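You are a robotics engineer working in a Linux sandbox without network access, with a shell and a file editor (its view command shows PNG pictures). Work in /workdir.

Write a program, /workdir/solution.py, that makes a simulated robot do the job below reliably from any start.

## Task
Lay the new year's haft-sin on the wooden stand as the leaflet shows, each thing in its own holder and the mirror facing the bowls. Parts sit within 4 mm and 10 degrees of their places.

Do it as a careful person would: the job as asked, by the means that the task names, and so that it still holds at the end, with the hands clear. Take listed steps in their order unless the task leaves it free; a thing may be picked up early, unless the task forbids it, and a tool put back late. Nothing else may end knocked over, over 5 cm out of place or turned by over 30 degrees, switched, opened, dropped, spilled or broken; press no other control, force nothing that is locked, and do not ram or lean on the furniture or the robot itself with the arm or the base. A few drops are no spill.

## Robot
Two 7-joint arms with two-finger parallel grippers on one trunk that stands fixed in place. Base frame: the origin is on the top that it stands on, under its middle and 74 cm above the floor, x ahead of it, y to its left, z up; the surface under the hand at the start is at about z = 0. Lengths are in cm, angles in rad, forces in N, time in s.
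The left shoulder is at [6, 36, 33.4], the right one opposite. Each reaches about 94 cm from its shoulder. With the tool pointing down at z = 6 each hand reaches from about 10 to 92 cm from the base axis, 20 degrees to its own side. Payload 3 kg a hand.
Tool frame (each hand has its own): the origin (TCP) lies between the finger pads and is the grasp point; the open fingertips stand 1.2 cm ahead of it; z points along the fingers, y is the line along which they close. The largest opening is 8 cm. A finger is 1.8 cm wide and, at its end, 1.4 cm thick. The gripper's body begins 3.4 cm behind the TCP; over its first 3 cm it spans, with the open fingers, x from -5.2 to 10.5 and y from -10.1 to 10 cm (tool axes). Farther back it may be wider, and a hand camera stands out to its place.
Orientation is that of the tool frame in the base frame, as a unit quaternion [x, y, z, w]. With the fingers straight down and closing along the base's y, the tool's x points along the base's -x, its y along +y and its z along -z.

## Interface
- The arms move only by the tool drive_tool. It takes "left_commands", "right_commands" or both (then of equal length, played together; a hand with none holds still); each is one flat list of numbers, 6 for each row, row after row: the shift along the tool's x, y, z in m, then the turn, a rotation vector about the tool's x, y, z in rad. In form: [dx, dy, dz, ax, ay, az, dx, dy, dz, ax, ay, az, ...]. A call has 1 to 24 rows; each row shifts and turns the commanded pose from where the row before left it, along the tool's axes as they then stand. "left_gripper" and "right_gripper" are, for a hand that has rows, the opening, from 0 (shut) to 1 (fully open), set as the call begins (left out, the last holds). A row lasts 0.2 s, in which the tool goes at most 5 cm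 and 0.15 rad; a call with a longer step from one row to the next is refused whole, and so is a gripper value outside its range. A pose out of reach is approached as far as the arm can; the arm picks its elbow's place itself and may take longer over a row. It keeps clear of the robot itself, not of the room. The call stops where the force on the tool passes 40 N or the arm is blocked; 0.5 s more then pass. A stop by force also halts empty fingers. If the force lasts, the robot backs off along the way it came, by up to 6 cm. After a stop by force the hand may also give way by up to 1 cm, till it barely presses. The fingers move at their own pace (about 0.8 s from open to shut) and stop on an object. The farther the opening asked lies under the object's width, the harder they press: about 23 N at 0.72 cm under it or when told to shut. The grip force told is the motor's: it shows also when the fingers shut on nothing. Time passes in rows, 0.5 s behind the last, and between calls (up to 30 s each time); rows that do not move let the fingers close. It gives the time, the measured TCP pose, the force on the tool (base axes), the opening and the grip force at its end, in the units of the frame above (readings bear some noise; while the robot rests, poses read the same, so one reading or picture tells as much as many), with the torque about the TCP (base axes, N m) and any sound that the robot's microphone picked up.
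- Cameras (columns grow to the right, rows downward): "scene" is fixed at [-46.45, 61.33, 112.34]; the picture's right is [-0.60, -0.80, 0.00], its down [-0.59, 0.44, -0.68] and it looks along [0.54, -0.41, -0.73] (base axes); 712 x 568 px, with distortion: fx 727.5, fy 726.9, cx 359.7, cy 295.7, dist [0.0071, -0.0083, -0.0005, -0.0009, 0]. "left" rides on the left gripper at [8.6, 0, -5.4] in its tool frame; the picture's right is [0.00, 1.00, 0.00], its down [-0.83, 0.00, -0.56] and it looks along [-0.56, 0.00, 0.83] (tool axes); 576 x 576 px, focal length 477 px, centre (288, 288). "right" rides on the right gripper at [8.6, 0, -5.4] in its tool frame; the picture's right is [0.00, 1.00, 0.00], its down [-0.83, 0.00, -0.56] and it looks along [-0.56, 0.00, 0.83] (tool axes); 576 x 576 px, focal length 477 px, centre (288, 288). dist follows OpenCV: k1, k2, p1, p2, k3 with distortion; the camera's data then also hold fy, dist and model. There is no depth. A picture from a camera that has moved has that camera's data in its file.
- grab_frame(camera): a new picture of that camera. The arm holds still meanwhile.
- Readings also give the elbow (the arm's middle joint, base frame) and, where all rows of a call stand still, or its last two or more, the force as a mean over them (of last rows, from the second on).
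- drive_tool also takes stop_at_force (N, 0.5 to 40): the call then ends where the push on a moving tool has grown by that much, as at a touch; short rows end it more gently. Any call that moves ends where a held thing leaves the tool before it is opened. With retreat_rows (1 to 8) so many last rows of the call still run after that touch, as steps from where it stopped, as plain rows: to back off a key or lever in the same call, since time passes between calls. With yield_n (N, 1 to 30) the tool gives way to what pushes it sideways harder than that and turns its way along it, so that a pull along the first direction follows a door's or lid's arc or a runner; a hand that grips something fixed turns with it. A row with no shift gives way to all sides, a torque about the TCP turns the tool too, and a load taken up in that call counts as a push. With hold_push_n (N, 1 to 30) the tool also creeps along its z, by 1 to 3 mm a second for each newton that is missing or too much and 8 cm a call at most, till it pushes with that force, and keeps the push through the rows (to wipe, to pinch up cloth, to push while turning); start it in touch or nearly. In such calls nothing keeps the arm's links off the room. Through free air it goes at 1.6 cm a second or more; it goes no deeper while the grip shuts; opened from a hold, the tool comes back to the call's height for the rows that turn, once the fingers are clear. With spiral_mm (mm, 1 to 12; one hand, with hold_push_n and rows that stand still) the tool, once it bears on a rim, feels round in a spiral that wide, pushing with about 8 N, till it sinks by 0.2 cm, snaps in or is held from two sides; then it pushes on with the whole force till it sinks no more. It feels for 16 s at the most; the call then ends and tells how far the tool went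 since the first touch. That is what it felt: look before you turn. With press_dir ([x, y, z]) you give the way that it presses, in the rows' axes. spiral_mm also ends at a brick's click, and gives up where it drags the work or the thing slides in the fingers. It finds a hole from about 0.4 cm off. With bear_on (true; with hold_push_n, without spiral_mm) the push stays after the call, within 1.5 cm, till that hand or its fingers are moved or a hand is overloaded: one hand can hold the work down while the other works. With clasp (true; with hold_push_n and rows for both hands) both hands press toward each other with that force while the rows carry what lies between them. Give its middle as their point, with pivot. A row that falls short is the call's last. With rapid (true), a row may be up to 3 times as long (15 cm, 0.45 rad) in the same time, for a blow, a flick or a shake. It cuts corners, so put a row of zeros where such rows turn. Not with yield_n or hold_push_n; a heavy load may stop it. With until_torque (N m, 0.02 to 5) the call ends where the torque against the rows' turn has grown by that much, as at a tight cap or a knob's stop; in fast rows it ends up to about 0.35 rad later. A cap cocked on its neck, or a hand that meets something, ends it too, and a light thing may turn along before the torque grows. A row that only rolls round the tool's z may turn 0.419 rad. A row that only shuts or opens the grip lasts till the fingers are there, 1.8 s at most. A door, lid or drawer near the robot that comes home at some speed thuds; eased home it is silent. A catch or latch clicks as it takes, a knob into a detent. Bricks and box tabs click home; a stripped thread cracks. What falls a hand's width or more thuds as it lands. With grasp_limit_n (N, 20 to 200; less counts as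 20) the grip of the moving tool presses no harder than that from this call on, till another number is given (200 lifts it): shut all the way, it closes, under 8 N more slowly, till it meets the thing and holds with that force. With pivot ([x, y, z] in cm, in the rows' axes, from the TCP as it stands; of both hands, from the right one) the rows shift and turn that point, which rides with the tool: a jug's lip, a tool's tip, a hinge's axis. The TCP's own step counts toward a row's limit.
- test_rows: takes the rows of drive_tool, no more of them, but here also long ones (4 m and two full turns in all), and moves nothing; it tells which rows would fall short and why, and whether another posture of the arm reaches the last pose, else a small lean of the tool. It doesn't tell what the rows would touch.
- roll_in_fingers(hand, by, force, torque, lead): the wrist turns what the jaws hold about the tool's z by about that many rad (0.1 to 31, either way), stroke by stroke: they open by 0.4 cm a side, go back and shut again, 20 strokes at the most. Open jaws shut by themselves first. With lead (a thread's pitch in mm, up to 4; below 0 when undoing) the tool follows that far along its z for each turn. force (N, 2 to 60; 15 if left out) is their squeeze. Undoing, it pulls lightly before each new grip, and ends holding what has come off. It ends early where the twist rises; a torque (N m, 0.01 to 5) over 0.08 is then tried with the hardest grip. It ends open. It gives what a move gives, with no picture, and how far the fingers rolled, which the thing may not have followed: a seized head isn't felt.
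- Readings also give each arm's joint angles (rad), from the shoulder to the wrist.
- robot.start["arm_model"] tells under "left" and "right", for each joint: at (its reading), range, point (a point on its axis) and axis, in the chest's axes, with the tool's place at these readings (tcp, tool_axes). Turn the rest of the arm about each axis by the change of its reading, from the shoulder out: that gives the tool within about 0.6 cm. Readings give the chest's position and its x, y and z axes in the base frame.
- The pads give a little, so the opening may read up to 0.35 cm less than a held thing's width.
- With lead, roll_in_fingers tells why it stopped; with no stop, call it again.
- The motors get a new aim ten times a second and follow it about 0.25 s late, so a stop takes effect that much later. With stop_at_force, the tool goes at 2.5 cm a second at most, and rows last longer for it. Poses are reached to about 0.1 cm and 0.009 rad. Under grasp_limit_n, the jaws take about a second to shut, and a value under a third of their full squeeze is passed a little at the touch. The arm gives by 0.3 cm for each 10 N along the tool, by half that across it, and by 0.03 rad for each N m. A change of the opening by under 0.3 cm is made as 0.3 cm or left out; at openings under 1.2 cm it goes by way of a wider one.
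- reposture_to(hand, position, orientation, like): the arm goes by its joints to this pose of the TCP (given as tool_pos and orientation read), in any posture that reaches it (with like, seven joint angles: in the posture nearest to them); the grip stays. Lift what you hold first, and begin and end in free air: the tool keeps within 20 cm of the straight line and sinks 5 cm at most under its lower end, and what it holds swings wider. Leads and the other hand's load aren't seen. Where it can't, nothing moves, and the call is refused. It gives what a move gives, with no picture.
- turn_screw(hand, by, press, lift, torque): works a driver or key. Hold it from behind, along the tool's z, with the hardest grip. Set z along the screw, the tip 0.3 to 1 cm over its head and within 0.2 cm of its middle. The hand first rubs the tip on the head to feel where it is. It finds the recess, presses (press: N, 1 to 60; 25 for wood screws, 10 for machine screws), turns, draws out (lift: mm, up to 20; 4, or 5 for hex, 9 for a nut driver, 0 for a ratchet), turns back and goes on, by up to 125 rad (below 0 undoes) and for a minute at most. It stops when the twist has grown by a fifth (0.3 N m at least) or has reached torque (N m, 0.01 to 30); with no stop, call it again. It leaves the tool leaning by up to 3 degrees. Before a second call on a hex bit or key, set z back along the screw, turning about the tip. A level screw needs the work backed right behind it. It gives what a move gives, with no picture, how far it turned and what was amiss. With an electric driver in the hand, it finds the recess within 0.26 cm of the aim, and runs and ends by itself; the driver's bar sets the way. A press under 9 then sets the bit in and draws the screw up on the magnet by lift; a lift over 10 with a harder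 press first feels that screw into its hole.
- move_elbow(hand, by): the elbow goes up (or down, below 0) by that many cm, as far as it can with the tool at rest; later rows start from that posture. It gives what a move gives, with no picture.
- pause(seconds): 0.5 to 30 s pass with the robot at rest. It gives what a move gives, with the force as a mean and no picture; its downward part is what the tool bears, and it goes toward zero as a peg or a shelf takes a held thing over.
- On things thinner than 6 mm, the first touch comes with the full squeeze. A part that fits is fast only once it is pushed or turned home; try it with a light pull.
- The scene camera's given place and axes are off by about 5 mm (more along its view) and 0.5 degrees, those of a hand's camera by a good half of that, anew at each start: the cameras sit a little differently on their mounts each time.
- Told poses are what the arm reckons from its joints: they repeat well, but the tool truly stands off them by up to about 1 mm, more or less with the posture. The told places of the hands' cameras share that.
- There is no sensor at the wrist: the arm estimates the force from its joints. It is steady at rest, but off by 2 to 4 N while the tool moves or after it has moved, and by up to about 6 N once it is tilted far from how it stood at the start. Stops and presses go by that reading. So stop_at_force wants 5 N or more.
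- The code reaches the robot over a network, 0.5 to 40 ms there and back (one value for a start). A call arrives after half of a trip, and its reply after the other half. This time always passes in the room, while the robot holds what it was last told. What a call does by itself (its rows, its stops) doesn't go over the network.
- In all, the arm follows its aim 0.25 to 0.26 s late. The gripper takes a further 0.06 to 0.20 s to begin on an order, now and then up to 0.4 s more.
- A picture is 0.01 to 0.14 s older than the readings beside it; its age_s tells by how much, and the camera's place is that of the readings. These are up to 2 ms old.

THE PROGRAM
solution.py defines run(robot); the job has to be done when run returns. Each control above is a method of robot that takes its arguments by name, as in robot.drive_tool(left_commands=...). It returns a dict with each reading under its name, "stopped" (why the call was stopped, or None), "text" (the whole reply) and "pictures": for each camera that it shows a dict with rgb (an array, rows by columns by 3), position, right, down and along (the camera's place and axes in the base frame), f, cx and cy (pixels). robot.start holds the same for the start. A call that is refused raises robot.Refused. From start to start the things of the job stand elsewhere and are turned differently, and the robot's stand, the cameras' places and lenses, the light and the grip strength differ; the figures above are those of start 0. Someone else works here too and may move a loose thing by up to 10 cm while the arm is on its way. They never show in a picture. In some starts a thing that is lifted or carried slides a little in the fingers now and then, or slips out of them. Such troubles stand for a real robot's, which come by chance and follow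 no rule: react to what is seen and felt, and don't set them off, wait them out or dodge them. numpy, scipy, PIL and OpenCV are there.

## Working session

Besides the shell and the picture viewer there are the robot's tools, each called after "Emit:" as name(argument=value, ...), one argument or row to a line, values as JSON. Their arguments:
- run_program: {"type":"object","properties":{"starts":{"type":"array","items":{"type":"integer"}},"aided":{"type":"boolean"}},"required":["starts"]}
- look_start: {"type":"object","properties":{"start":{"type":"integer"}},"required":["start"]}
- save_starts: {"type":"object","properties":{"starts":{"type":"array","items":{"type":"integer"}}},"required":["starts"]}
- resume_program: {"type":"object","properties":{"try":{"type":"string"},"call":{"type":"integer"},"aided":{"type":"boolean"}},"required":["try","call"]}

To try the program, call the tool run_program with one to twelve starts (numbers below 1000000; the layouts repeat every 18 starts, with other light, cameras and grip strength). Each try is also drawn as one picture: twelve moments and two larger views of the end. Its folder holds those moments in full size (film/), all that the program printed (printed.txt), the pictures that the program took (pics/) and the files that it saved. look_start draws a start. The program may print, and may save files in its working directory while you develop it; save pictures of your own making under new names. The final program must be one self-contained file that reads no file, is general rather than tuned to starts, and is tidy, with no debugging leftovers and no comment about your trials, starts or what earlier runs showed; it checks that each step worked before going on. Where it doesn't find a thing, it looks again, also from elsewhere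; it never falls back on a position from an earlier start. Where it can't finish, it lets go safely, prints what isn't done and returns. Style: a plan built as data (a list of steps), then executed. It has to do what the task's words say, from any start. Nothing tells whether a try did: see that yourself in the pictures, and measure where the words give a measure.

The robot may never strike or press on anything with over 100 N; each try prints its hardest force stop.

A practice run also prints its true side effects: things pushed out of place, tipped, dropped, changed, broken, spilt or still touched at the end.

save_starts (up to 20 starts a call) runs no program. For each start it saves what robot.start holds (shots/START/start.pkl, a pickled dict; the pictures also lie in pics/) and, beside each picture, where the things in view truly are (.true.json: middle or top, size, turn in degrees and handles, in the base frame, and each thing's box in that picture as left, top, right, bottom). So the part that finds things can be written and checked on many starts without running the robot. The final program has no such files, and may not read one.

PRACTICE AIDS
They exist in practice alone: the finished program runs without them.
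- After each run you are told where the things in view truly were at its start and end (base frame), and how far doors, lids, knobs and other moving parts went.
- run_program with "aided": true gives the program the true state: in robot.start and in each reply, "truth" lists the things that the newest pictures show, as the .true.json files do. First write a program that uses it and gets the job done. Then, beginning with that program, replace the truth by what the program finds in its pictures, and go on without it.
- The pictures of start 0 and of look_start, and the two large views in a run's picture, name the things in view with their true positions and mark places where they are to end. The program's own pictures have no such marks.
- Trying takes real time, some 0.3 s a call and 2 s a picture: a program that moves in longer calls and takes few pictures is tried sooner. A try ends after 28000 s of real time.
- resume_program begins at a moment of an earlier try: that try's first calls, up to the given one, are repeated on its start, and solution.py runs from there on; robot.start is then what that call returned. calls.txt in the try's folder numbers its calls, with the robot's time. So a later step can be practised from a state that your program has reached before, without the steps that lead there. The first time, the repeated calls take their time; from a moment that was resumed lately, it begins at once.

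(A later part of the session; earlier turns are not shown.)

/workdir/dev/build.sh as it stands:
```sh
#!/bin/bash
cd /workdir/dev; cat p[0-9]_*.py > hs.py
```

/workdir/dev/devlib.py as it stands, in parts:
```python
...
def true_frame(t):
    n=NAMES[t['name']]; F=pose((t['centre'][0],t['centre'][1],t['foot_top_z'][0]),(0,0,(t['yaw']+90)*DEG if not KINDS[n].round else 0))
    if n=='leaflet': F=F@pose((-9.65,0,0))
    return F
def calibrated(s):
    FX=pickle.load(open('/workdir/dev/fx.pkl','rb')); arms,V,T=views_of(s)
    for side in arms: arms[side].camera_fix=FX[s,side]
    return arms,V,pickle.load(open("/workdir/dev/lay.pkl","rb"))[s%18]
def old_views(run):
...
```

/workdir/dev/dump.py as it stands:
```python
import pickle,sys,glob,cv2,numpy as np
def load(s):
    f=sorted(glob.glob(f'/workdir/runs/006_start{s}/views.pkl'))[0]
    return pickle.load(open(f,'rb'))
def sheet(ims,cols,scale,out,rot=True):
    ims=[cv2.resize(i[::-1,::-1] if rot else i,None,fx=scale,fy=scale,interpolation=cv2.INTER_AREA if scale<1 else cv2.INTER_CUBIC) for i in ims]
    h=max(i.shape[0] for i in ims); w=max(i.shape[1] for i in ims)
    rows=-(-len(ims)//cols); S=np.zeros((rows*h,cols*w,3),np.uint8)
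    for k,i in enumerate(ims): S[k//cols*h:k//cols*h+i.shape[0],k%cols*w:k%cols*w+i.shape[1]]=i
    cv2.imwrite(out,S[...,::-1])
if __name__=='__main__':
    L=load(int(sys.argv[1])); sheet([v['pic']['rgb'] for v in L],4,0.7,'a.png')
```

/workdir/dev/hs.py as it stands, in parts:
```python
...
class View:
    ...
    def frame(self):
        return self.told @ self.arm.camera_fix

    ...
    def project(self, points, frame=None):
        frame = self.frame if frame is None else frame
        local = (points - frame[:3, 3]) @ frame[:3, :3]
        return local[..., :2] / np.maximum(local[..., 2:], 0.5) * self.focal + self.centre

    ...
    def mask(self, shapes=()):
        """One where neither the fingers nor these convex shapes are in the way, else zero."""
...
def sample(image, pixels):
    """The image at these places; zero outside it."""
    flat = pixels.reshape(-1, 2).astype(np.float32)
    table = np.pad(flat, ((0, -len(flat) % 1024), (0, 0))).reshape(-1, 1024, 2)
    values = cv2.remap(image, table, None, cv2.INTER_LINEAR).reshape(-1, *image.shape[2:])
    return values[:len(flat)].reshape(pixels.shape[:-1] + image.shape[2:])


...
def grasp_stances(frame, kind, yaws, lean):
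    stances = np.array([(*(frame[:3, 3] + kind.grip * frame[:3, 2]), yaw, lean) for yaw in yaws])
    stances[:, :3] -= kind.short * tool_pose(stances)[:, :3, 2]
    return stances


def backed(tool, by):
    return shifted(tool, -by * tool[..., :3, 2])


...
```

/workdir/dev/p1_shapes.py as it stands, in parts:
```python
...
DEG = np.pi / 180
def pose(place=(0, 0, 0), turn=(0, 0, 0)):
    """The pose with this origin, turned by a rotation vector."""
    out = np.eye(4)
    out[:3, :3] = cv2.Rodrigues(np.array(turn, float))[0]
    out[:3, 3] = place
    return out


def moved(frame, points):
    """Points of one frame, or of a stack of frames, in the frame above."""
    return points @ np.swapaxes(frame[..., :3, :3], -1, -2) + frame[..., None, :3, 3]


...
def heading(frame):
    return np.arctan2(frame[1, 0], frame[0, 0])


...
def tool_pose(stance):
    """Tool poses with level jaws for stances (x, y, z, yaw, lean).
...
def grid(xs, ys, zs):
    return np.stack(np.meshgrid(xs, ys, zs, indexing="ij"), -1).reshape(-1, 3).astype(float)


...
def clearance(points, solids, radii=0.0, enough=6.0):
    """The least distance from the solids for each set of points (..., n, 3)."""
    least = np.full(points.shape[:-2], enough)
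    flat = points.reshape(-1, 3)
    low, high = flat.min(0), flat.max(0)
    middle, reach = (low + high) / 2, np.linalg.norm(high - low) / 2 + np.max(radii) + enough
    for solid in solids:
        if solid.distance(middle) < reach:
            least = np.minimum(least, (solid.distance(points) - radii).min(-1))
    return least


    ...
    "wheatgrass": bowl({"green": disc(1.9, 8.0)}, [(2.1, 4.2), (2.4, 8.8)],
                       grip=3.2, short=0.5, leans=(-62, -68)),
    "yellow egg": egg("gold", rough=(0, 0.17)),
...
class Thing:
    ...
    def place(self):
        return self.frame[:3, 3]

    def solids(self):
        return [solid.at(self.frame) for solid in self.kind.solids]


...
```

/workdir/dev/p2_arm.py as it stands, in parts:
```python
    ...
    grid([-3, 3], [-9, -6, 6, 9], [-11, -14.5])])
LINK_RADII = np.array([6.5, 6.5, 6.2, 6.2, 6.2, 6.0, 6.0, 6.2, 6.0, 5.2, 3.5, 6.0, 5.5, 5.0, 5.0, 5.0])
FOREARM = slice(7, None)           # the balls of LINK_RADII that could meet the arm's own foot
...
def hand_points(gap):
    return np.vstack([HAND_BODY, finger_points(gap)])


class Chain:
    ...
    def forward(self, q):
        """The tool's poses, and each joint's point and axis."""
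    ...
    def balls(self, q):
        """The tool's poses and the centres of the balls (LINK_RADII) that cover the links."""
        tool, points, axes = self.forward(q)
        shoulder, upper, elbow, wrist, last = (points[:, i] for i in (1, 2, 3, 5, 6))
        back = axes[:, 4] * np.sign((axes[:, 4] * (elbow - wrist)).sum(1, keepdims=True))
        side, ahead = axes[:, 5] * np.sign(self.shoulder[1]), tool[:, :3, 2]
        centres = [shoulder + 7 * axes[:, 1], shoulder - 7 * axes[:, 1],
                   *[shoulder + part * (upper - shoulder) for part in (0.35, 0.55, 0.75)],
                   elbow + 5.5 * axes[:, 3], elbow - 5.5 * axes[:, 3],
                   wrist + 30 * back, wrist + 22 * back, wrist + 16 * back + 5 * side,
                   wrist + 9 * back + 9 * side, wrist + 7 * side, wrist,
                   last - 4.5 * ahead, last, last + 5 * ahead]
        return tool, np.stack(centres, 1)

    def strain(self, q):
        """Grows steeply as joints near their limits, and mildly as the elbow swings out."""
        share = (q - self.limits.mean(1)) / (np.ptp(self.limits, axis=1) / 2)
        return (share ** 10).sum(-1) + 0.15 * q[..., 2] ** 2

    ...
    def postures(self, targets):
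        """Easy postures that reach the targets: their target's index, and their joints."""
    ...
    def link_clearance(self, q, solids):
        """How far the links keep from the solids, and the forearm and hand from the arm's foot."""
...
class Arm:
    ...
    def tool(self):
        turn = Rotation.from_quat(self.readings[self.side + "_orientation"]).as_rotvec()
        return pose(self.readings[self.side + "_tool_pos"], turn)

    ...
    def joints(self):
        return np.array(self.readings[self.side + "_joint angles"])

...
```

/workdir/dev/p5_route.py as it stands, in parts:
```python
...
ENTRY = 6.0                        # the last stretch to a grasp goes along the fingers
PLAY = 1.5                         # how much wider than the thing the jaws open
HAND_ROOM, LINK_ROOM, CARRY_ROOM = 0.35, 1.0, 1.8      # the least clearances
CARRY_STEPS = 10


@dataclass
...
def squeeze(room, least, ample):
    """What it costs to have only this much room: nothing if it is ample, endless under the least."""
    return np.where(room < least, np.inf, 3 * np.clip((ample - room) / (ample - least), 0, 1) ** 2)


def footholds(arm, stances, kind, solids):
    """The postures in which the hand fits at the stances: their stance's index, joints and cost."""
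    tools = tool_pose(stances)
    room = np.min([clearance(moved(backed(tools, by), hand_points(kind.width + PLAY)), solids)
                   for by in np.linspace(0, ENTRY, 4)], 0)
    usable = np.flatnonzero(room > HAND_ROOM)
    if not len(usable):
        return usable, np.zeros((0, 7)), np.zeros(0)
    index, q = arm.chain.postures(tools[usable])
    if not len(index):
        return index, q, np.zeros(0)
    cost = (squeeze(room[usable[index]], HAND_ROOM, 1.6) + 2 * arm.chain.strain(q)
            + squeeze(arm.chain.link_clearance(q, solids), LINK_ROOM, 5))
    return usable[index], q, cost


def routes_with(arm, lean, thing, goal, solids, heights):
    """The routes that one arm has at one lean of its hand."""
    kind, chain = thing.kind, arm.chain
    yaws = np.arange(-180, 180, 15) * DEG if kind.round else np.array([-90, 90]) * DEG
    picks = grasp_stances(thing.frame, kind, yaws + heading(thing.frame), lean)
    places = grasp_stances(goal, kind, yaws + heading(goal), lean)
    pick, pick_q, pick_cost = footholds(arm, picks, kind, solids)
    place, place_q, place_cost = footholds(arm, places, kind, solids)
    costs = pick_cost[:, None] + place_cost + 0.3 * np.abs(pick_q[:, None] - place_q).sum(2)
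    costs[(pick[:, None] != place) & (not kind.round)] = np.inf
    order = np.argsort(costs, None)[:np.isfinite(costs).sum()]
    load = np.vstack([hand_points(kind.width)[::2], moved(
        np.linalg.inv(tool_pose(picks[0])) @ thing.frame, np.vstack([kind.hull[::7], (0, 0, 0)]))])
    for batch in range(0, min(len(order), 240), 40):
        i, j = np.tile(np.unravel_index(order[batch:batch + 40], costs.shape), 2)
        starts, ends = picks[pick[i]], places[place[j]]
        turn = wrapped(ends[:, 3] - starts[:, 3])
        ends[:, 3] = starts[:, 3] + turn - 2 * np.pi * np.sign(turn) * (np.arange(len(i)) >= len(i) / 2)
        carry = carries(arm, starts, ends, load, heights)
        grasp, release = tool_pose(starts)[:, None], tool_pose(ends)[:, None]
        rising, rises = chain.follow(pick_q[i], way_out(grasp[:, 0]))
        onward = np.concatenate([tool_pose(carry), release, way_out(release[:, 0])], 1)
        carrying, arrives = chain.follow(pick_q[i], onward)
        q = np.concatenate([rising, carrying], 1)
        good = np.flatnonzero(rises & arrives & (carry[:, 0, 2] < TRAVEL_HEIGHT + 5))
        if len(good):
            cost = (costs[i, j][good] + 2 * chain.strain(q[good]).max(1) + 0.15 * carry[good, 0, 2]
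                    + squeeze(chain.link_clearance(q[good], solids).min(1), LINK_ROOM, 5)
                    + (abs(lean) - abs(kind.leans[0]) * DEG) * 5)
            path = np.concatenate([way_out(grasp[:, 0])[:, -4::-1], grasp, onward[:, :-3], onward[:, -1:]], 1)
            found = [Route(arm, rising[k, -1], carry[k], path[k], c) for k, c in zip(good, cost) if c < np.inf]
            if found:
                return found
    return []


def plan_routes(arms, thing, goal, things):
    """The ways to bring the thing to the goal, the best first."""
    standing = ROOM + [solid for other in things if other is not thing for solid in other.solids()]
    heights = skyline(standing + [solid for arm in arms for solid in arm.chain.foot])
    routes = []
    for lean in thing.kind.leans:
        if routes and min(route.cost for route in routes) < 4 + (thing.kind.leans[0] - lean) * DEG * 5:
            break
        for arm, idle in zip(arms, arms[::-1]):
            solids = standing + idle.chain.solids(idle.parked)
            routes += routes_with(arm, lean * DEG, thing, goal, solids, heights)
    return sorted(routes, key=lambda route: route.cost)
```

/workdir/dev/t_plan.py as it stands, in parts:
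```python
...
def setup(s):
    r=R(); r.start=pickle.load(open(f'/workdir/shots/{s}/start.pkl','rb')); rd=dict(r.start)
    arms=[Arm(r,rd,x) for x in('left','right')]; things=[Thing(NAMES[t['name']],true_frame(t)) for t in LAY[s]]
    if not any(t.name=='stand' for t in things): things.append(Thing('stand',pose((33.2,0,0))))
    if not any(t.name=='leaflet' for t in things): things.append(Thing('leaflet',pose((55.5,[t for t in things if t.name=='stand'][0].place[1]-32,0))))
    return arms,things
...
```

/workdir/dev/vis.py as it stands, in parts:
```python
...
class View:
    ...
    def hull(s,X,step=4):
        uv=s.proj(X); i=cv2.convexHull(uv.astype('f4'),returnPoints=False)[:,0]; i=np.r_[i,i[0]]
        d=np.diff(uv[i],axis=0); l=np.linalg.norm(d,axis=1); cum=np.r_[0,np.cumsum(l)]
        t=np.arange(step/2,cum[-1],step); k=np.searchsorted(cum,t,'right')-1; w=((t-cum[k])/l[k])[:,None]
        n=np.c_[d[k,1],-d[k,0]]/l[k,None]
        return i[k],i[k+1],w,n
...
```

```bash
cd /workdir/dev; cat > t_why.py <<'EOF'
from t_plan import *
def why(s,name,leans=None):
    arms,things=setup(s); stand=[t for t in things if t.name=='stand'][0]
    for step in PLAN:
        c=[t for t in things if t.name==step['thing'] and not t.holder]
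        if not c: continue
        h=HOLDERS[step['holder']]; goal=stand.frame@pose((h.x,h.y,STAND_TOP)); th=min(c,key=lambda t:np.linalg.norm(t.place-goal[:3,3]))
        if th.name==name: break
        th.frame=goal; th.holder=step['holder']
    standing=ROOM+[x for o in things if o is not th for x in o.solids()]; k=th.kind
    print('==',s,name,th.place,goal[:3,3])
    for lean in leans or k.leans:
        line=f'{lean}: '
        for lab,F in (('pick',th.frame),('place',goal)):
            st=grasp_stances(F,k,np.arange(-180,180,15)*DEG,lean*DEG); tools=tool_pose(st)
            room=np.min([clearance(moved(backed(tools,by),hand_points(k.width+PLAY)),standing) for by in np.linspace(0,ENTRY,4)],0)
            line+=f'{lab} hand {(room>HAND_ROOM).sum()} max {room.max():.2f} '
            u=room>min(HAND_ROOM,room.max()-.3)
            for arm,idle in zip(arms,arms[::-1]):
                i,q=arm.chain.postures(tools[u])
                lc=arm.chain.link_clearance(q,standing+idle.chain.solids(idle.parked)) if len(q) else np.array([-9])
                line+=f'[{arm.side[0]} ik {len(q)} ok {(lc>LINK_ROOM).sum()} {lc.max():.1f}] '
        print(line)
if __name__=='__main__':
    for a in sys.argv[1:]:
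        s,n=a.split(':'); why(int(s),n,(-50,-56,-62,-68) if n=='wheatgrass' else (0,-24,-48,-60))
EOF
python3 t_why.py 0:wheatgrass 3:wheatgrass 5:wheatgrass 0:apple 0:sumac 0:coins 1:vinegar 2:garlic "4:blue egg" 9:garlic
```

```text
== 0 wheatgrass [56.  17.1  0. ] [34.2 10.   2. ]
-50: pick hand 8 max 2.06 [l ik 9 ok 9 1.7] [r ik 0 ok 0 -9.0] place hand 9 max 1.84 [l ik 14 ok 9 1.5] [r ik 17 ok 10 1.5] 
-56: pick hand 8 max 1.63 [l ik 9 ok 8 1.3] [r ik 0 ok 0 -9.0] place hand 9 max 1.63 [l ik 13 ok 4 1.2] [r ik 12 ok 5 1.2] 
-62: pick hand 6 max 0.91 [l ik 7 ok 0 0.8] [r ik 0 ok 0 -9.0] place hand 5 max 0.91 [l ik 6 ok 0 0.8] [r ik 6 ok 0 0.8] 
-68: pick hand 0 max 0.21 [l ik 8 ok 0 0.3] [r ik 0 ok 0 -9.0] place hand 0 max 0.21 [l ik 9 ok 0 0.3] [r ik 6 ok 0 0.3] 
== 3 wheatgrass [67.7 48.   0. ] [34.2 20.   2. ]
-50: pick hand 11 max 2.06 [l ik 19 ok 16 1.7] [r ik 0 ok 0 -9.0] place hand 9 max 1.84 [l ik 11 ok 8 1.5] [r ik 14 ok 9 1.5] 
-56: pick hand 11 max 1.63 [l ik 18 ok 14 1.3] [r ik 0 ok 0 -9.0] place hand 9 max 1.63 [l ik 12 ok 4 1.2] [r ik 14 ok 5 1.2] 
-62: pick hand 11 max 0.91 [l ik 13 ok 0 0.8] [r ik 0 ok 0 -9.0] place hand 5 max 0.91 [l ik 9 ok 0 0.8] [r ik 7 ok 0 0.8] 
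-68: pick hand 0 max 0.21 [l ik 12 ok 0 0.3] [r ik 0 ok 0 -9.0] place hand 0 max 0.21 [l ik 12 ok 0 0.3] [r ik 6 ok 0 0.3] 
== 5 wheatgrass [25.6 38.7  0. ] [34.2 -5.   2. ]
-50: pick hand 13 max 2.06 [l ik 18 ok 6 1.7] [r ik 16 ok 3 1.7] place hand 9 max 1.84 [l ik 17 ok 10 1.6] [r ik 12 ok 8 1.5] 
-56: pick hand 13 max 1.63 [l ik 18 ok 3 1.3] [r ik 15 ok 2 1.3] place hand 9 max 1.63 [l ik 10 ok 3 1.2] [r ik 11 ok 4 1.2] 
-62: pick hand 13 max 0.91 [l ik 12 ok 0 0.8] [r ik 12 ok 0 0.8] place hand 5 max 0.91 [l ik 3 ok 0 0.8] [r ik 4 ok 0 0.8] 
-68: pick hand 0 max 0.21 [l ik 12 ok 0 0.3] [r ik 7 ok 0 0.3] place hand 0 max 0.21 [l ik 6 ok 0 0.3] [r ik 9 ok 0 0.3] 
== 0 apple [17.6 51.6  0. ] [34.5  1.5  2. ]
0: pick hand 24 max 1.90 [l ik 58 ok 58 3.1] [r ik 0 ok 0 -9.0] place hand 0 max 0.35 [l ik 2 ok 2 1.1] [r ik 1 ok 1 1.1] 
-24: pick hand 24 max 1.64 [l ik 28 ok 24 2.7] [r ik 0 ok 0 -9.0] place hand 1 max 0.56 [l ik 1 ok 1 1.9] [r ik 3 ok 3 1.9] 
-48: pick hand 24 max 1.63 [l ik 29 ok 16 1.4] [r ik 4 ok 0 0.1] place hand 4 max 0.90 [l ik 8 ok 0 0.7] [r ik 9 ok 0 0.7] 
-60: pick hand 17 max 0.80 [l ik 23 ok 0 0.6] [r ik 7 ok 0 -1.0] place hand 3 max 0.80 [l ik 4 ok 0 -0.0] [r ik 1 ok 0 -0.0] 
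== 0 sumac [ 16.3 -22.8   0. ] [27.5 26.   2. ]
0: pick hand 24 max 2.20 [l ik 27 ok 20 3.4] [r ik 49 ok 20 3.4] place hand 12 max 1.60 [l ik 17 ok 17 1.7] [r ik 13 ok 10 1.7] 
-24: pick hand 24 max 1.94 [l ik 41 ok 21 3.0] [r ik 17 ok 4 3.0] place hand 7 max 1.25 [l ik 7 ok 4 2.4] [r ik 8 ok 4 2.4] 
-48: pick hand 24 max 1.93 [l ik 33 ok 15 1.7] [r ik 26 ok 11 1.7] place hand 3 max 1.08 [l ik 4 ok 2 1.4] [r ik 4 ok 0 -0.0] 
-60: pick hand 24 max 1.10 [l ik 22 ok 0 0.9] [r ik 21 ok 0 0.9] place hand 2 max 1.08 [l ik 3 ok 0 0.8] [r ik 1 ok 0 -3.6] 
== 0 coins [ 23.1 -37.1   0. ] [26.4 10.   2. ]
0: pick hand 24 max 2.20 [l ik 25 ok 8 3.4] [r ik 49 ok 24 3.4] place hand 8 max 1.52 [l ik 19 ok 0 0.7] [r ik 9 ok 0 0.7] 
-24: pick hand 24 max 1.94 [l ik 19 ok 9 3.0] [r ik 22 ok 4 3.0] place hand 4 max 1.15 [l ik 10 ok 1 1.3] [r ik 8 ok 1 1.3] 
-48: pick hand 24 max 1.93 [l ik 23 ok 8 1.7] [r ik 27 ok 13 1.7] place hand 1 max 0.43 [l ik 2 ok 2 1.4] [r ik 3 ok 1 1.4] 
-60: pick hand 24 max 1.10 [l ik 20 ok 0 0.9] [r ik 25 ok 0 0.9] place hand 0 max 0.23 [l ik 3 ok 0 0.8] [r ik 2 ok 0 0.8] 
== 1 vinegar [ 45.7 -57.4   0. ] [ 27.5 -26.    2. ]
0: pick hand 24 max 2.20 [l ik 0 ok 0 -9.0] [r ik 29 ok 29 3.4] place hand 18 max 2.18 [l ik 19 ok 15 1.7] [r ik 29 ok 29 1.7] 
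-24: pick hand 24 max 1.94 [l ik 0 ok 0 -9.0] [r ik 44 ok 44 3.0] place hand 12 max 1.94 [l ik 15 ok 9 2.4] [r ik 15 ok 10 2.4] 
-48: pick hand 13 max 1.93 [l ik 0 ok 0 -9.0] [r ik 18 ok 18 1.7] place hand 8 max 1.93 [l ik 11 ok 3 1.4] [r ik 7 ok 3 1.4] 
-60: pick hand 13 max 1.10 [l ik 0 ok 0 -9.0] [r ik 17 ok 0 0.9] place hand 8 max 1.99 [l ik 11 ok 0 0.8] [r ik 10 ok 0 0.8] 
== 2 garlic [  6.5 -22.9   0. ] [34.5 18.5  2. ]
0: pick hand 24 max 2.20 [l ik 27 ok 0 -1.4] [r ik 0 ok 0 -9.0] place hand 0 max 0.35 [l ik 2 ok 2 1.1] [r ik 2 ok 1 1.1] 
-24: pick hand 24 max 1.94 [l ik 40 ok 0 0.6] [r ik 9 ok 0 0.4] place hand 1 max 0.56 [l ik 3 ok 3 2.4] [r ik 1 ok 1 2.4] 
-48: pick hand 18 max 1.93 [l ik 21 ok 0 0.9] [r ik 9 ok 1 1.2] place hand 4 max 0.97 [l ik 3 ok 3 1.4] [r ik 4 ok 4 1.4] 
-60: pick hand 13 max 1.10 [l ik 10 ok 0 0.3] [r ik 5 ok 0 0.3] place hand 4 max 0.98 [l ik 6 ok 0 0.8] [r ik 4 ok 0 0.8] 
== 4 blue egg [54.1  2.1  0. ] [35.  26.5  2. ]
0: pick hand 1 max 0.98 [l ik 1 ok 0 -1.1] [r ik 2 ok 0 -1.1] place hand 15 max 0.84 [l ik 42 ok 42 1.5] [r ik 17 ok 13 1.5] 
-24: pick hand 2 max 1.29 [l ik 4 ok 0 0.6] [r ik 3 ok 0 0.6] place hand 6 max 0.61 [l ik 14 ok 14 1.3] [r ik 6 ok 6 1.3] 
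-48: pick hand 1 max 1.11 [l ik 2 ok 1 1.3] [r ik 1 ok 1 1.2] place hand 8 max 0.60 [l ik 9 ok 0 0.2] [r ik 3 ok 0 0.2] 
-60: pick hand 1 max 0.60 [l ik 2 ok 0 0.4] [r ik 1 ok 0 0.4] place hand 8 max 0.68 [l ik 11 ok 0 -0.4] [r ik 2 ok 0 -0.4] 
== 9 garlic [50.8  1.2  0. ] [34.5 18.5  2. ]
0: pick hand 5 max 1.47 [l ik 5 ok 0 0.8] [r ik 5 ok 5 1.3] place hand 0 max 0.35 [l ik 2 ok 2 1.1] [r ik 2 ok 1 1.1] 
-24: pick hand 0 max 0.10 [l ik 9 ok 1 2.0] [r ik 9 ok 1 2.0] place hand 1 max 0.56 [l ik 3 ok 3 2.4] [r ik 1 ok 1 2.4] 
-48: pick hand 0 max 0.00 [l ik 3 ok 1 1.7] [r ik 2 ok 2 1.7] place hand 4 max 0.97 [l ik 3 ok 3 1.4] [r ik 4 ok 4 1.4] 
-60: pick hand 0 max 0.00 [l ik 3 ok 0 -0.0] [r ik 2 ok 0 0.9] place hand 4 max 0.98 [l ik 7 ok 0 0.8] [r ik 4 ok 0 0.8] 
```

```bash
cd /workdir/dev; python3 - <<'EOF'
from t_plan import *
arms,things=setup(0)
for a in arms:
    q=a.joints[None]; tool,P,A=a.chain.forward(q); inv=np.linalg.inv(tool[0])
    print(moved(inv,P[0])[3:]); print(P[0]); print(a.chain.limits.T)
    print(a.chain.forward(a.parked[None])[0][0][:3,3])
EOF
```

```text
[[ 44.93  -1.6  -36.04]
 [  8.79  -0.33 -20.71]
 [  8.79  -0.33 -20.71]
 [ -0.01   0.   -10.  ]]
[[ 6.   36.   33.4 ]
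 [ 6.   36.   33.4 ]
 [-2.66 35.55 63.79]
 [ 5.27 35.82 66.05]
 [41.44 37.18 50.81]
 [41.44 37.18 50.81]
 [50.26 37.52 40.12]]
[[-2.86 -1.73 -2.86  0.1  -2.86 -0.58 -3.65]
 [ 2.86  1.73  2.86  3.04  2.86  3.12  2.08]]
[35.65 63.63 53.71]
[[ 44.11 -17.7  -27.23]
 [  8.15  -3.31 -20.7 ]
 [  8.15  -3.31 -20.7 ]
 [ -0.01   0.   -10.  ]]
[[  6.   -36.    33.4 ]
 [  6.   -36.    33.4 ]
 [ 16.01 -32.81  63.2 ]
 [ 23.22 -29.88  60.47]
 [ 59.17 -15.48  53.87]
 [ 59.17 -15.48  53.87]
 [ 67.3  -12.17  43.16]]
[[-2.86 -1.73 -2.86  0.1  -2.86 -0.58 -3.65]
 [ 2.86  1.73  2.86  3.04  2.86  3.12  2.08]]
[ 35.65 -63.63  53.72]
```

```bash
cd /workdir/dev; python3 - <<'EOF'
s=open('p2_arm.py').read()
s=s.replace("last - 4.5 * ahead, last, last + 5 * ahead]","last - 5 * ahead, last - 10.7 * ahead, last - 14.5 * ahead]").replace("6.0, 5.5, 5.0, 5.0, 5.0])","6.0, 5.5, 4.6, 5.0, 5.0])")
open('p2_arm.py','w').write(s)
s=open('p5_route.py').read()
a=s.index('def footholds'); b=s.index('def routes_with')
s=s[:a]+'''def roomy_stances(frame, kind, lean, solids):
    """The stances at which the open hand fits round a thing, and what their tightness costs."""
    yaws = np.arange(-180, 180, 4) * DEG if kind.round else np.array([-90, 90]) * DEG
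    stances = grasp_stances(frame, kind, yaws + heading(frame), lean)
    room = np.min([clearance(moved(backed(tool_pose(stances), by), hand_points(kind.width + PLAY)), solids)
                   for by in np.linspace(0, ENTRY, 3)], 0)
    sectors = np.array_split(np.arange(len(yaws)), min(18, len(yaws)))
    best = [sector[np.argmax(room[sector])] for sector in sectors if room[sector].max() > HAND_ROOM]
    return stances[best], squeeze(room[best], HAND_ROOM, 1.6)


def footholds(arm, stances, costs, solids):
    """The postures in which the arm reaches the stances: each one's stance, joints and cost."""
    index, q = arm.chain.postures(tool_pose(stances))
    costs = costs[index] + 2 * arm.chain.strain(q) + squeeze(arm.chain.link_clearance(q, solids), LINK_ROOM, 5)
    return stances[index], q, costs


'''+s[b:]
a=s.index('def routes_with'); b=s.index('    order = np.argsort')
s=s[:a]+'''def routes_with(arm, thing, goal, picks, places, solids, heights):
    """The routes that one arm has between roomy stances of one lean."""
    kind, chain = thing.kind, arm.chain
    picks, pick_q, pick_cost = footholds(arm, *picks, solids)
    places, place_q, place_cost = footholds(arm, *places, solids)
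    costs = pick_cost[:, None] + place_cost + 0.3 * np.abs(pick_q[:, None] - place_q).sum(2)
    if not kind.round:
        costs[np.cos(places[:, 3] - picks[:, 3:4] - heading(goal) + heading(thing.frame)) < 0] = np.inf
'''+s[b:]
s=s.replace('''    load = np.vstack([hand_points(kind.width)[::2], moved(
        np.linalg.inv(tool_pose(picks[0])) @ thing.frame, np.vstack([kind.hull[::7], (0, 0, 0)]))])
    for batch in range(0, min(len(order), 240), 40):
''','''    for batch in range(0, min(len(order), 240), 40):
        load = np.vstack([hand_points(kind.width)[::2], moved(
            np.linalg.inv(tool_pose(picks[0])) @ thing.frame, np.vstack([kind.hull[::7], (0, 0, 0)]))])
''').replace("starts, ends = picks[pick[i]], places[place[j]]","starts, ends = picks[i], places[j]").replace("(abs(lean) - abs(kind.leans[0]) * DEG) * 5)","LEAN_COST * (kind.leans[0] * DEG - picks[0, 4]))")
a=s.index('    for lean in thing.kind.leans:')
s=s[:a]+'''    for lean in np.array(thing.kind.leans) * DEG:
        if routes and min(route.cost for route in routes) < 5 + LEAN_COST * (thing.kind.leans[0] * DEG - lean):
            break
        picks, places = (roomy_stances(frame, thing.kind, lean, standing) for frame in (thing.frame, goal))
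        for arm, idle in zip(arms, arms[::-1]):
            if len(picks[0]) and len(places[0]):
                solids = standing + idle.chain.solids(idle.parked)
                routes += routes_with(arm, thing, goal, picks, places, solids, heights)
    return sorted(routes, key=lambda route: route.cost)


'''
s=s.replace("CARRY_STEPS = 10\n","CARRY_STEPS = 10\nLEAN_COST = 4.0                    # for each rad of lean\n")
open('p5_route.py','w').write(s)
s=open('p1_shapes.py').read()
s=s.replace('''    least = np.full(points.shape[:-2], enough)
    flat = points.reshape(-1, 3)
    low, high = flat.min(0), flat.max(0)
''','''    least = np.full(points.shape[:-2], enough)
    low, high = points.reshape(-1, 3).min(0, initial=1e3), points.reshape(-1, 3).max(0, initial=-1e3)
''').replace("leans=(-62, -68)","leans=(-62, -58)")
open('p1_shapes.py','w').write(s)
s=open('t_why.py').read()
s=s.replace("np.arange(-180,180,15)*DEG,lean","np.arange(-180,180,5)*DEG,lean")
open('t_why.py','w').write(s)
EOF
./build.sh; export OMP_NUM_THREADS=1; (python3 t_plan.py 0 1 2 3 4 5 6 7 8 > o1.txt 2>&1 & python3 t_plan.py 9 10 11 12 13 14 15 16 17 > o2.txt 2>&1; wait); cat o1.txt o2.txt
```

```text
0 18s mir l0 h20 c4 | can l0 h14 c5 | can l0 h18 c4 | whe l-58 h21 c5 | app l-48 h17 c10 | gar l0 h17 c7 | yel l0 h9 c4 | blu r-12 h17 c7 | sam l-24 h9 c8 | sum l-24 h11 c8 | vin r0 h8 c4 | ole l-12 h14 c5 | coi l-24 h12 c8
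1 21s mir r0 h20 c4 | can r0 h14 c2 | can r0 h17 c5 | whe r-58 h8 c5 | app r0 h17 c11 | gar r-48 h15 c9 | yel r0 h11 c11 | blu r-12 h22 c7 | sam r0 h8 c3 | sum l-12 h13 c5 | vin r-36 h8 c8 | ole l-12 h18 c5 | **coins [ 15.  -50.7]
2 19s mir l0 h20 c4 | can l0 h14 c3 | can l0 h15 c3 | whe l-58 h24 c8 | app l-48 h16 c8 | **garlic [  6.5 -22.9] | yel l0 h10 c4 | blu l-12 h11 c7 | sam r0 h17 c3 | sum l-24 h11 c8 | vin l0 h8 c2 | ole l-48 h12 c9 | coi r0 h13 c4
3 24s mir l0 h20 c4 | can l0 h14 c5 | can l0 h16 c3 | whe l-58 h21 c6 | app l-48 h18 c10 | gar r-24 h16 c8 | yel r0 h8 c3 | blu r-12 h16 c8 | sam r-12 h20 c11 | sum l-36 h12 c10 | vin r0 h8 c2 | ole l-48 h14 c11 | coi r0 h10 c3
4 18s mir l0 h20 c4 | can l0 h14 c4 | can l0 h20 c5 | whe l-58 h20 c4 | app l-36 h19 c8 | gar l0 h15 c8 | yel l0 h9 c3 | blu r-12 h18 c5 | sam r-12 h9 c6 | sum r-12 h11 c6 | vin r0 h8 c4 | ole r0 h9 c3 | coi l-12 h12 c7
5 18s mir l0 h20 c4 | can r0 h14 c3 | can l0 h14 c3 | whe l-58 h8 c7 | app l-24 h16 c8 | gar l0 h14 c6 | yel l-12 h18 c7 | blu r-12 h18 c6 | sam r0 h12 c3 | sum l-24 h11 c6 | vin l-12 h11 c6 | ole r-12 h10 c5 | coi l-24 h13 c7
6 21s mir l0 h20 c5 | can r0 h14 c3 | can l-12 h21 c6 | whe l-58 h10 c3 | app l0 h18 c7 | gar l0 h17 c8 | yel l-36 h9 c7 | blu l-48 h15 c9 | sam l-24 h12 c9 | sum r-24 h11 c7 | vin l0 h8 c2 | ole r0 h12 c5 | coi l-12 h13 c6
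7 17s mir l0 h20 c4 | can r0 h14 c3 | can l0 h20 c5 | whe l-58 h8 c3 | app l-48 h16 c11 | gar l0 h15 c7 | yel r0 h11 c4 | blu l-48 h14 c9 | sam r0 h9 c6 | sum r-12 h11 c6 | vin l0 h8 c3 | ole l-12 h15 c5 | coi l-24 h12 c8
8 24s mir l0 h20 c4 | can l0 h14 c2 | can r0 h15 c5 | whe l-58 h15 c4 | app l-24 h16 c8 | gar r-48 h15 c8 | yel r-24 h8 c8 | blu r-24 h18 c8 | sam r0 h8 c6 | sum r-48 h12 c8 | **vinegar [ 50.1 -37.2] | ole l-24 h11 c9 | **coins [ 30.7 -69.8]
9 15s mir l0 h26 c5 | can l0 h14 c3 | can l0 h16 c3 | whe l-58 h8 c3 | app l-36 h16 c7 | gar r0 h18 c8 | yel l-24 h9 c8 | blu r-12 h18 c5 | sam r-12 h9 c5 | sum r-12 h11 c6 | vin r0 h8 c3 | ole r0 h9 c3 | coi l0 h12 c4
10 20s mir r0 h20 c4 | can l0 h14 c2 | can l0 h15 c3 | whe r-58 h8 c3 | app r0 h15 c8 | gar r-36 h16 c7 | yel l-12 h9 c7 | blu r-24 h18 c7 | sam r-24 h8 c7 | sum l-12 h9 c6 | vin l0 h8 c3 | ole l-36 h12 c8 | coi r-12 h12 c7
11 24s mir l0 h26 c5 | can l0 h14 c2 | can r0 h15 c5 | whe l-58 h8 c4 | app l-24 h16 c9 | gar r-48 h16 c9 | yel r-12 h18 c10 | blu r0 h18 c7 | sam r0 h8 c5 | sum l-12 h11 c4 | vin r-36 h10 c8 | ole l-24 h9 c7 | coi l-24 h13 c12
12 16s mir l0 h20 c4 | can r0 h14 c2 | can l0 h14 c3 | whe l-58 h16 c4 | app l-36 h16 c8 | gar r-36 h15 c8 | yel r0 h11 c4 | blu l0 h9 c5 | sam r0 h8 c2 | sum l-12 h11 c6 | ole r-24 h10 c6 | coi r-12 h12 c5
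13 16s mir l-12 h24 c6 | can l0 h14 c3 | can l0 h22 c6 | whe l-58 h20 c5 | app l-48 h16 c8 | gar l0 h17 c8 | yel r0 h11 c4 | blu r-12 h12 c6 | sam r0 h8 c2 | sum r0 h11 c3 | vin l0 h8 c2 | ole r0 h11 c6
14 13s mir l0 h20 c4 | can l0 h14 c4 | can l0 h15 c4 | app l0 h18 c5 | gar l0 h8 c4 | yel r0 h8 c4 | blu r0 h20 c8 | sam l-12 h10 c7 | sum r0 h9 c2 | vin l0 h8 c2 | ole r0 h12 c3 | coi l-12 h9 c6
15 20s mir r0 h20 c4 | can r0 h14 c2 | can r0 h17 c4 | whe l-58 h8 c3 | app l-24 h16 c7 | gar r-36 h16 c7 | yel l0 h16 c8 | blu r-12 h17 c8 | sam r0 h8 c3 | sum l-12 h11 c6 | vin r-24 h8 c6 | ole r-24 h9 c7 | coi l-24 h33 c17
16 16s mir l0 h20 c4 | can r0 h14 c3 | can l0 h20 c5 | whe l-58 h20 c5 | app l0 h18 c6 | gar r-24 h17 c7 | yel r0 h8 c4 | blu r-12 h18 c6 | sam r0 h8 c6 | sum r-36 h11 c9 | vin l0 h8 c3 | ole r-12 h10 c6 | coi l0 h12 c3
17 16s mir l0 h26 c4 | can l0 h14 c2 | can l0 h18 c3 | whe r-62 h8 c4 | app l-24 h16 c8 | yel r-12 h8 c6 | blu r0 h18 c7 | sam r0 h8 c2 | sum r-36 h24 c12 | ole r-12 h11 c7 | coi r-48 h13 c10
```

```bash
cd /workdir/dev; cat > t_back.py <<'EOF'
from devlib import *
P=grid([0],[-3,-1.5,0,1.5,3],[5,7,9,11])
for s in range(18,30):
    arms,V,T=calibrated(s); F=[true_frame(t) for t in T if t['name']=='brass mirror'][0]
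    for v in V:
        d=v.frame[:3,3]-moved(F,P).mean(0); c=d@F[:3,0]/np.linalg.norm(d); u=v.project(moved(F,P)); k=sample(v.mask(),u)>.99
        if k.mean()>.5 and (c>.1 or (c<-.2 and s%3==0)): print(s,'%.2f'%c,'hue',np.percentile((sample(v.hue,u)[k]+180)%360-180,[20,50,80]).round(),'sat',np.percentile(sample(v.saturation,u)[k],[20,50,80]),'br',np.percentile(sample(v.brightness,u)[k],[20,50,80]))
EOF
python3 t_back.py
```

```text
18 -0.27 hue [49. 51. 53.] sat [0.28 0.28 0.29] br [-1.05 -0.97 -0.88]
21 -0.21 hue [51. 52. 54.] sat [0.31 0.32 0.33] br [-0.95 -0.85 -0.75]
24 -0.36 hue [53. 56. 58.] sat [0.3  0.36 0.4 ] br [-1.48 -1.29 -1.1 ]
24 -0.27 hue [55. 56. 57.] sat [0.35 0.37 0.38] br [-0.95 -0.85 -0.76]
27 -0.45 hue [-134.  -35.   51.] sat [0.04 0.16 0.3 ] br [-0.56 -0.24  0.  ]
27 -0.54 hue [ 55.  97. 115.] sat [0.03 0.04 0.34] br [-0.61 -0.14 -0.11]
```

```bash
cd /workdir/dev; cat > t_back.py <<'EOF'
from devlib import *
P=grid([0],[-3,-1.5,0,1.5,3],[5,7,9,11]); F=pose((55.1,20.1,.8),(0,0,-21*DEG)); ims=[]
for run in ('004','005'):
  for i,v in enumerate(old_views(run)):
    if v is None: continue
    d=v.frame[:3,3]-moved(F,P).mean(0); c=d@F[:3,0]/np.linalg.norm(d); u=v.project(moved(F,P)); k=sample(v.mask(),u)>.99
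    if k.mean()>.5 and (c>.1 or c<-.5): print(run,i,'%.2f'%c,'hue',np.percentile((sample(v.hue,u)[k]+180)%360-180,[20,50,80]).round(),'sat',np.percentile(sample(v.saturation,u)[k],[20,50,80]),'br',np.percentile(sample(v.brightness,u)[k],[20,50,80]))
EOF
python3 t_back.py
```

```text
004 17 -0.90 hue [-164. -146. -138.] sat [0.05 0.08 0.1 ] br [-0.24 -0.11  0.08]
004 18 -0.58 hue [-150. -141.   53.] sat [0.03 0.04 0.3 ] br [-0.42  0.01  0.04]
004 20 0.27 hue [-5.  2. 17.] sat [0.19 0.19 0.22] br [-0.94 -0.91 -0.88]
005 5 -0.89 hue [-156. -125.   88.] sat [0.02 0.03 0.04] br [-0.25 -0.1   0.06]
005 6 -0.89 hue [-148. -128.   88.] sat [0.02 0.03 0.04] br [-0.24 -0.11  0.07]
005 26 -0.58 hue [-163. -143.  118.] sat [0.02 0.02 0.03] br [-0.12 -0.05 -0.01]
```

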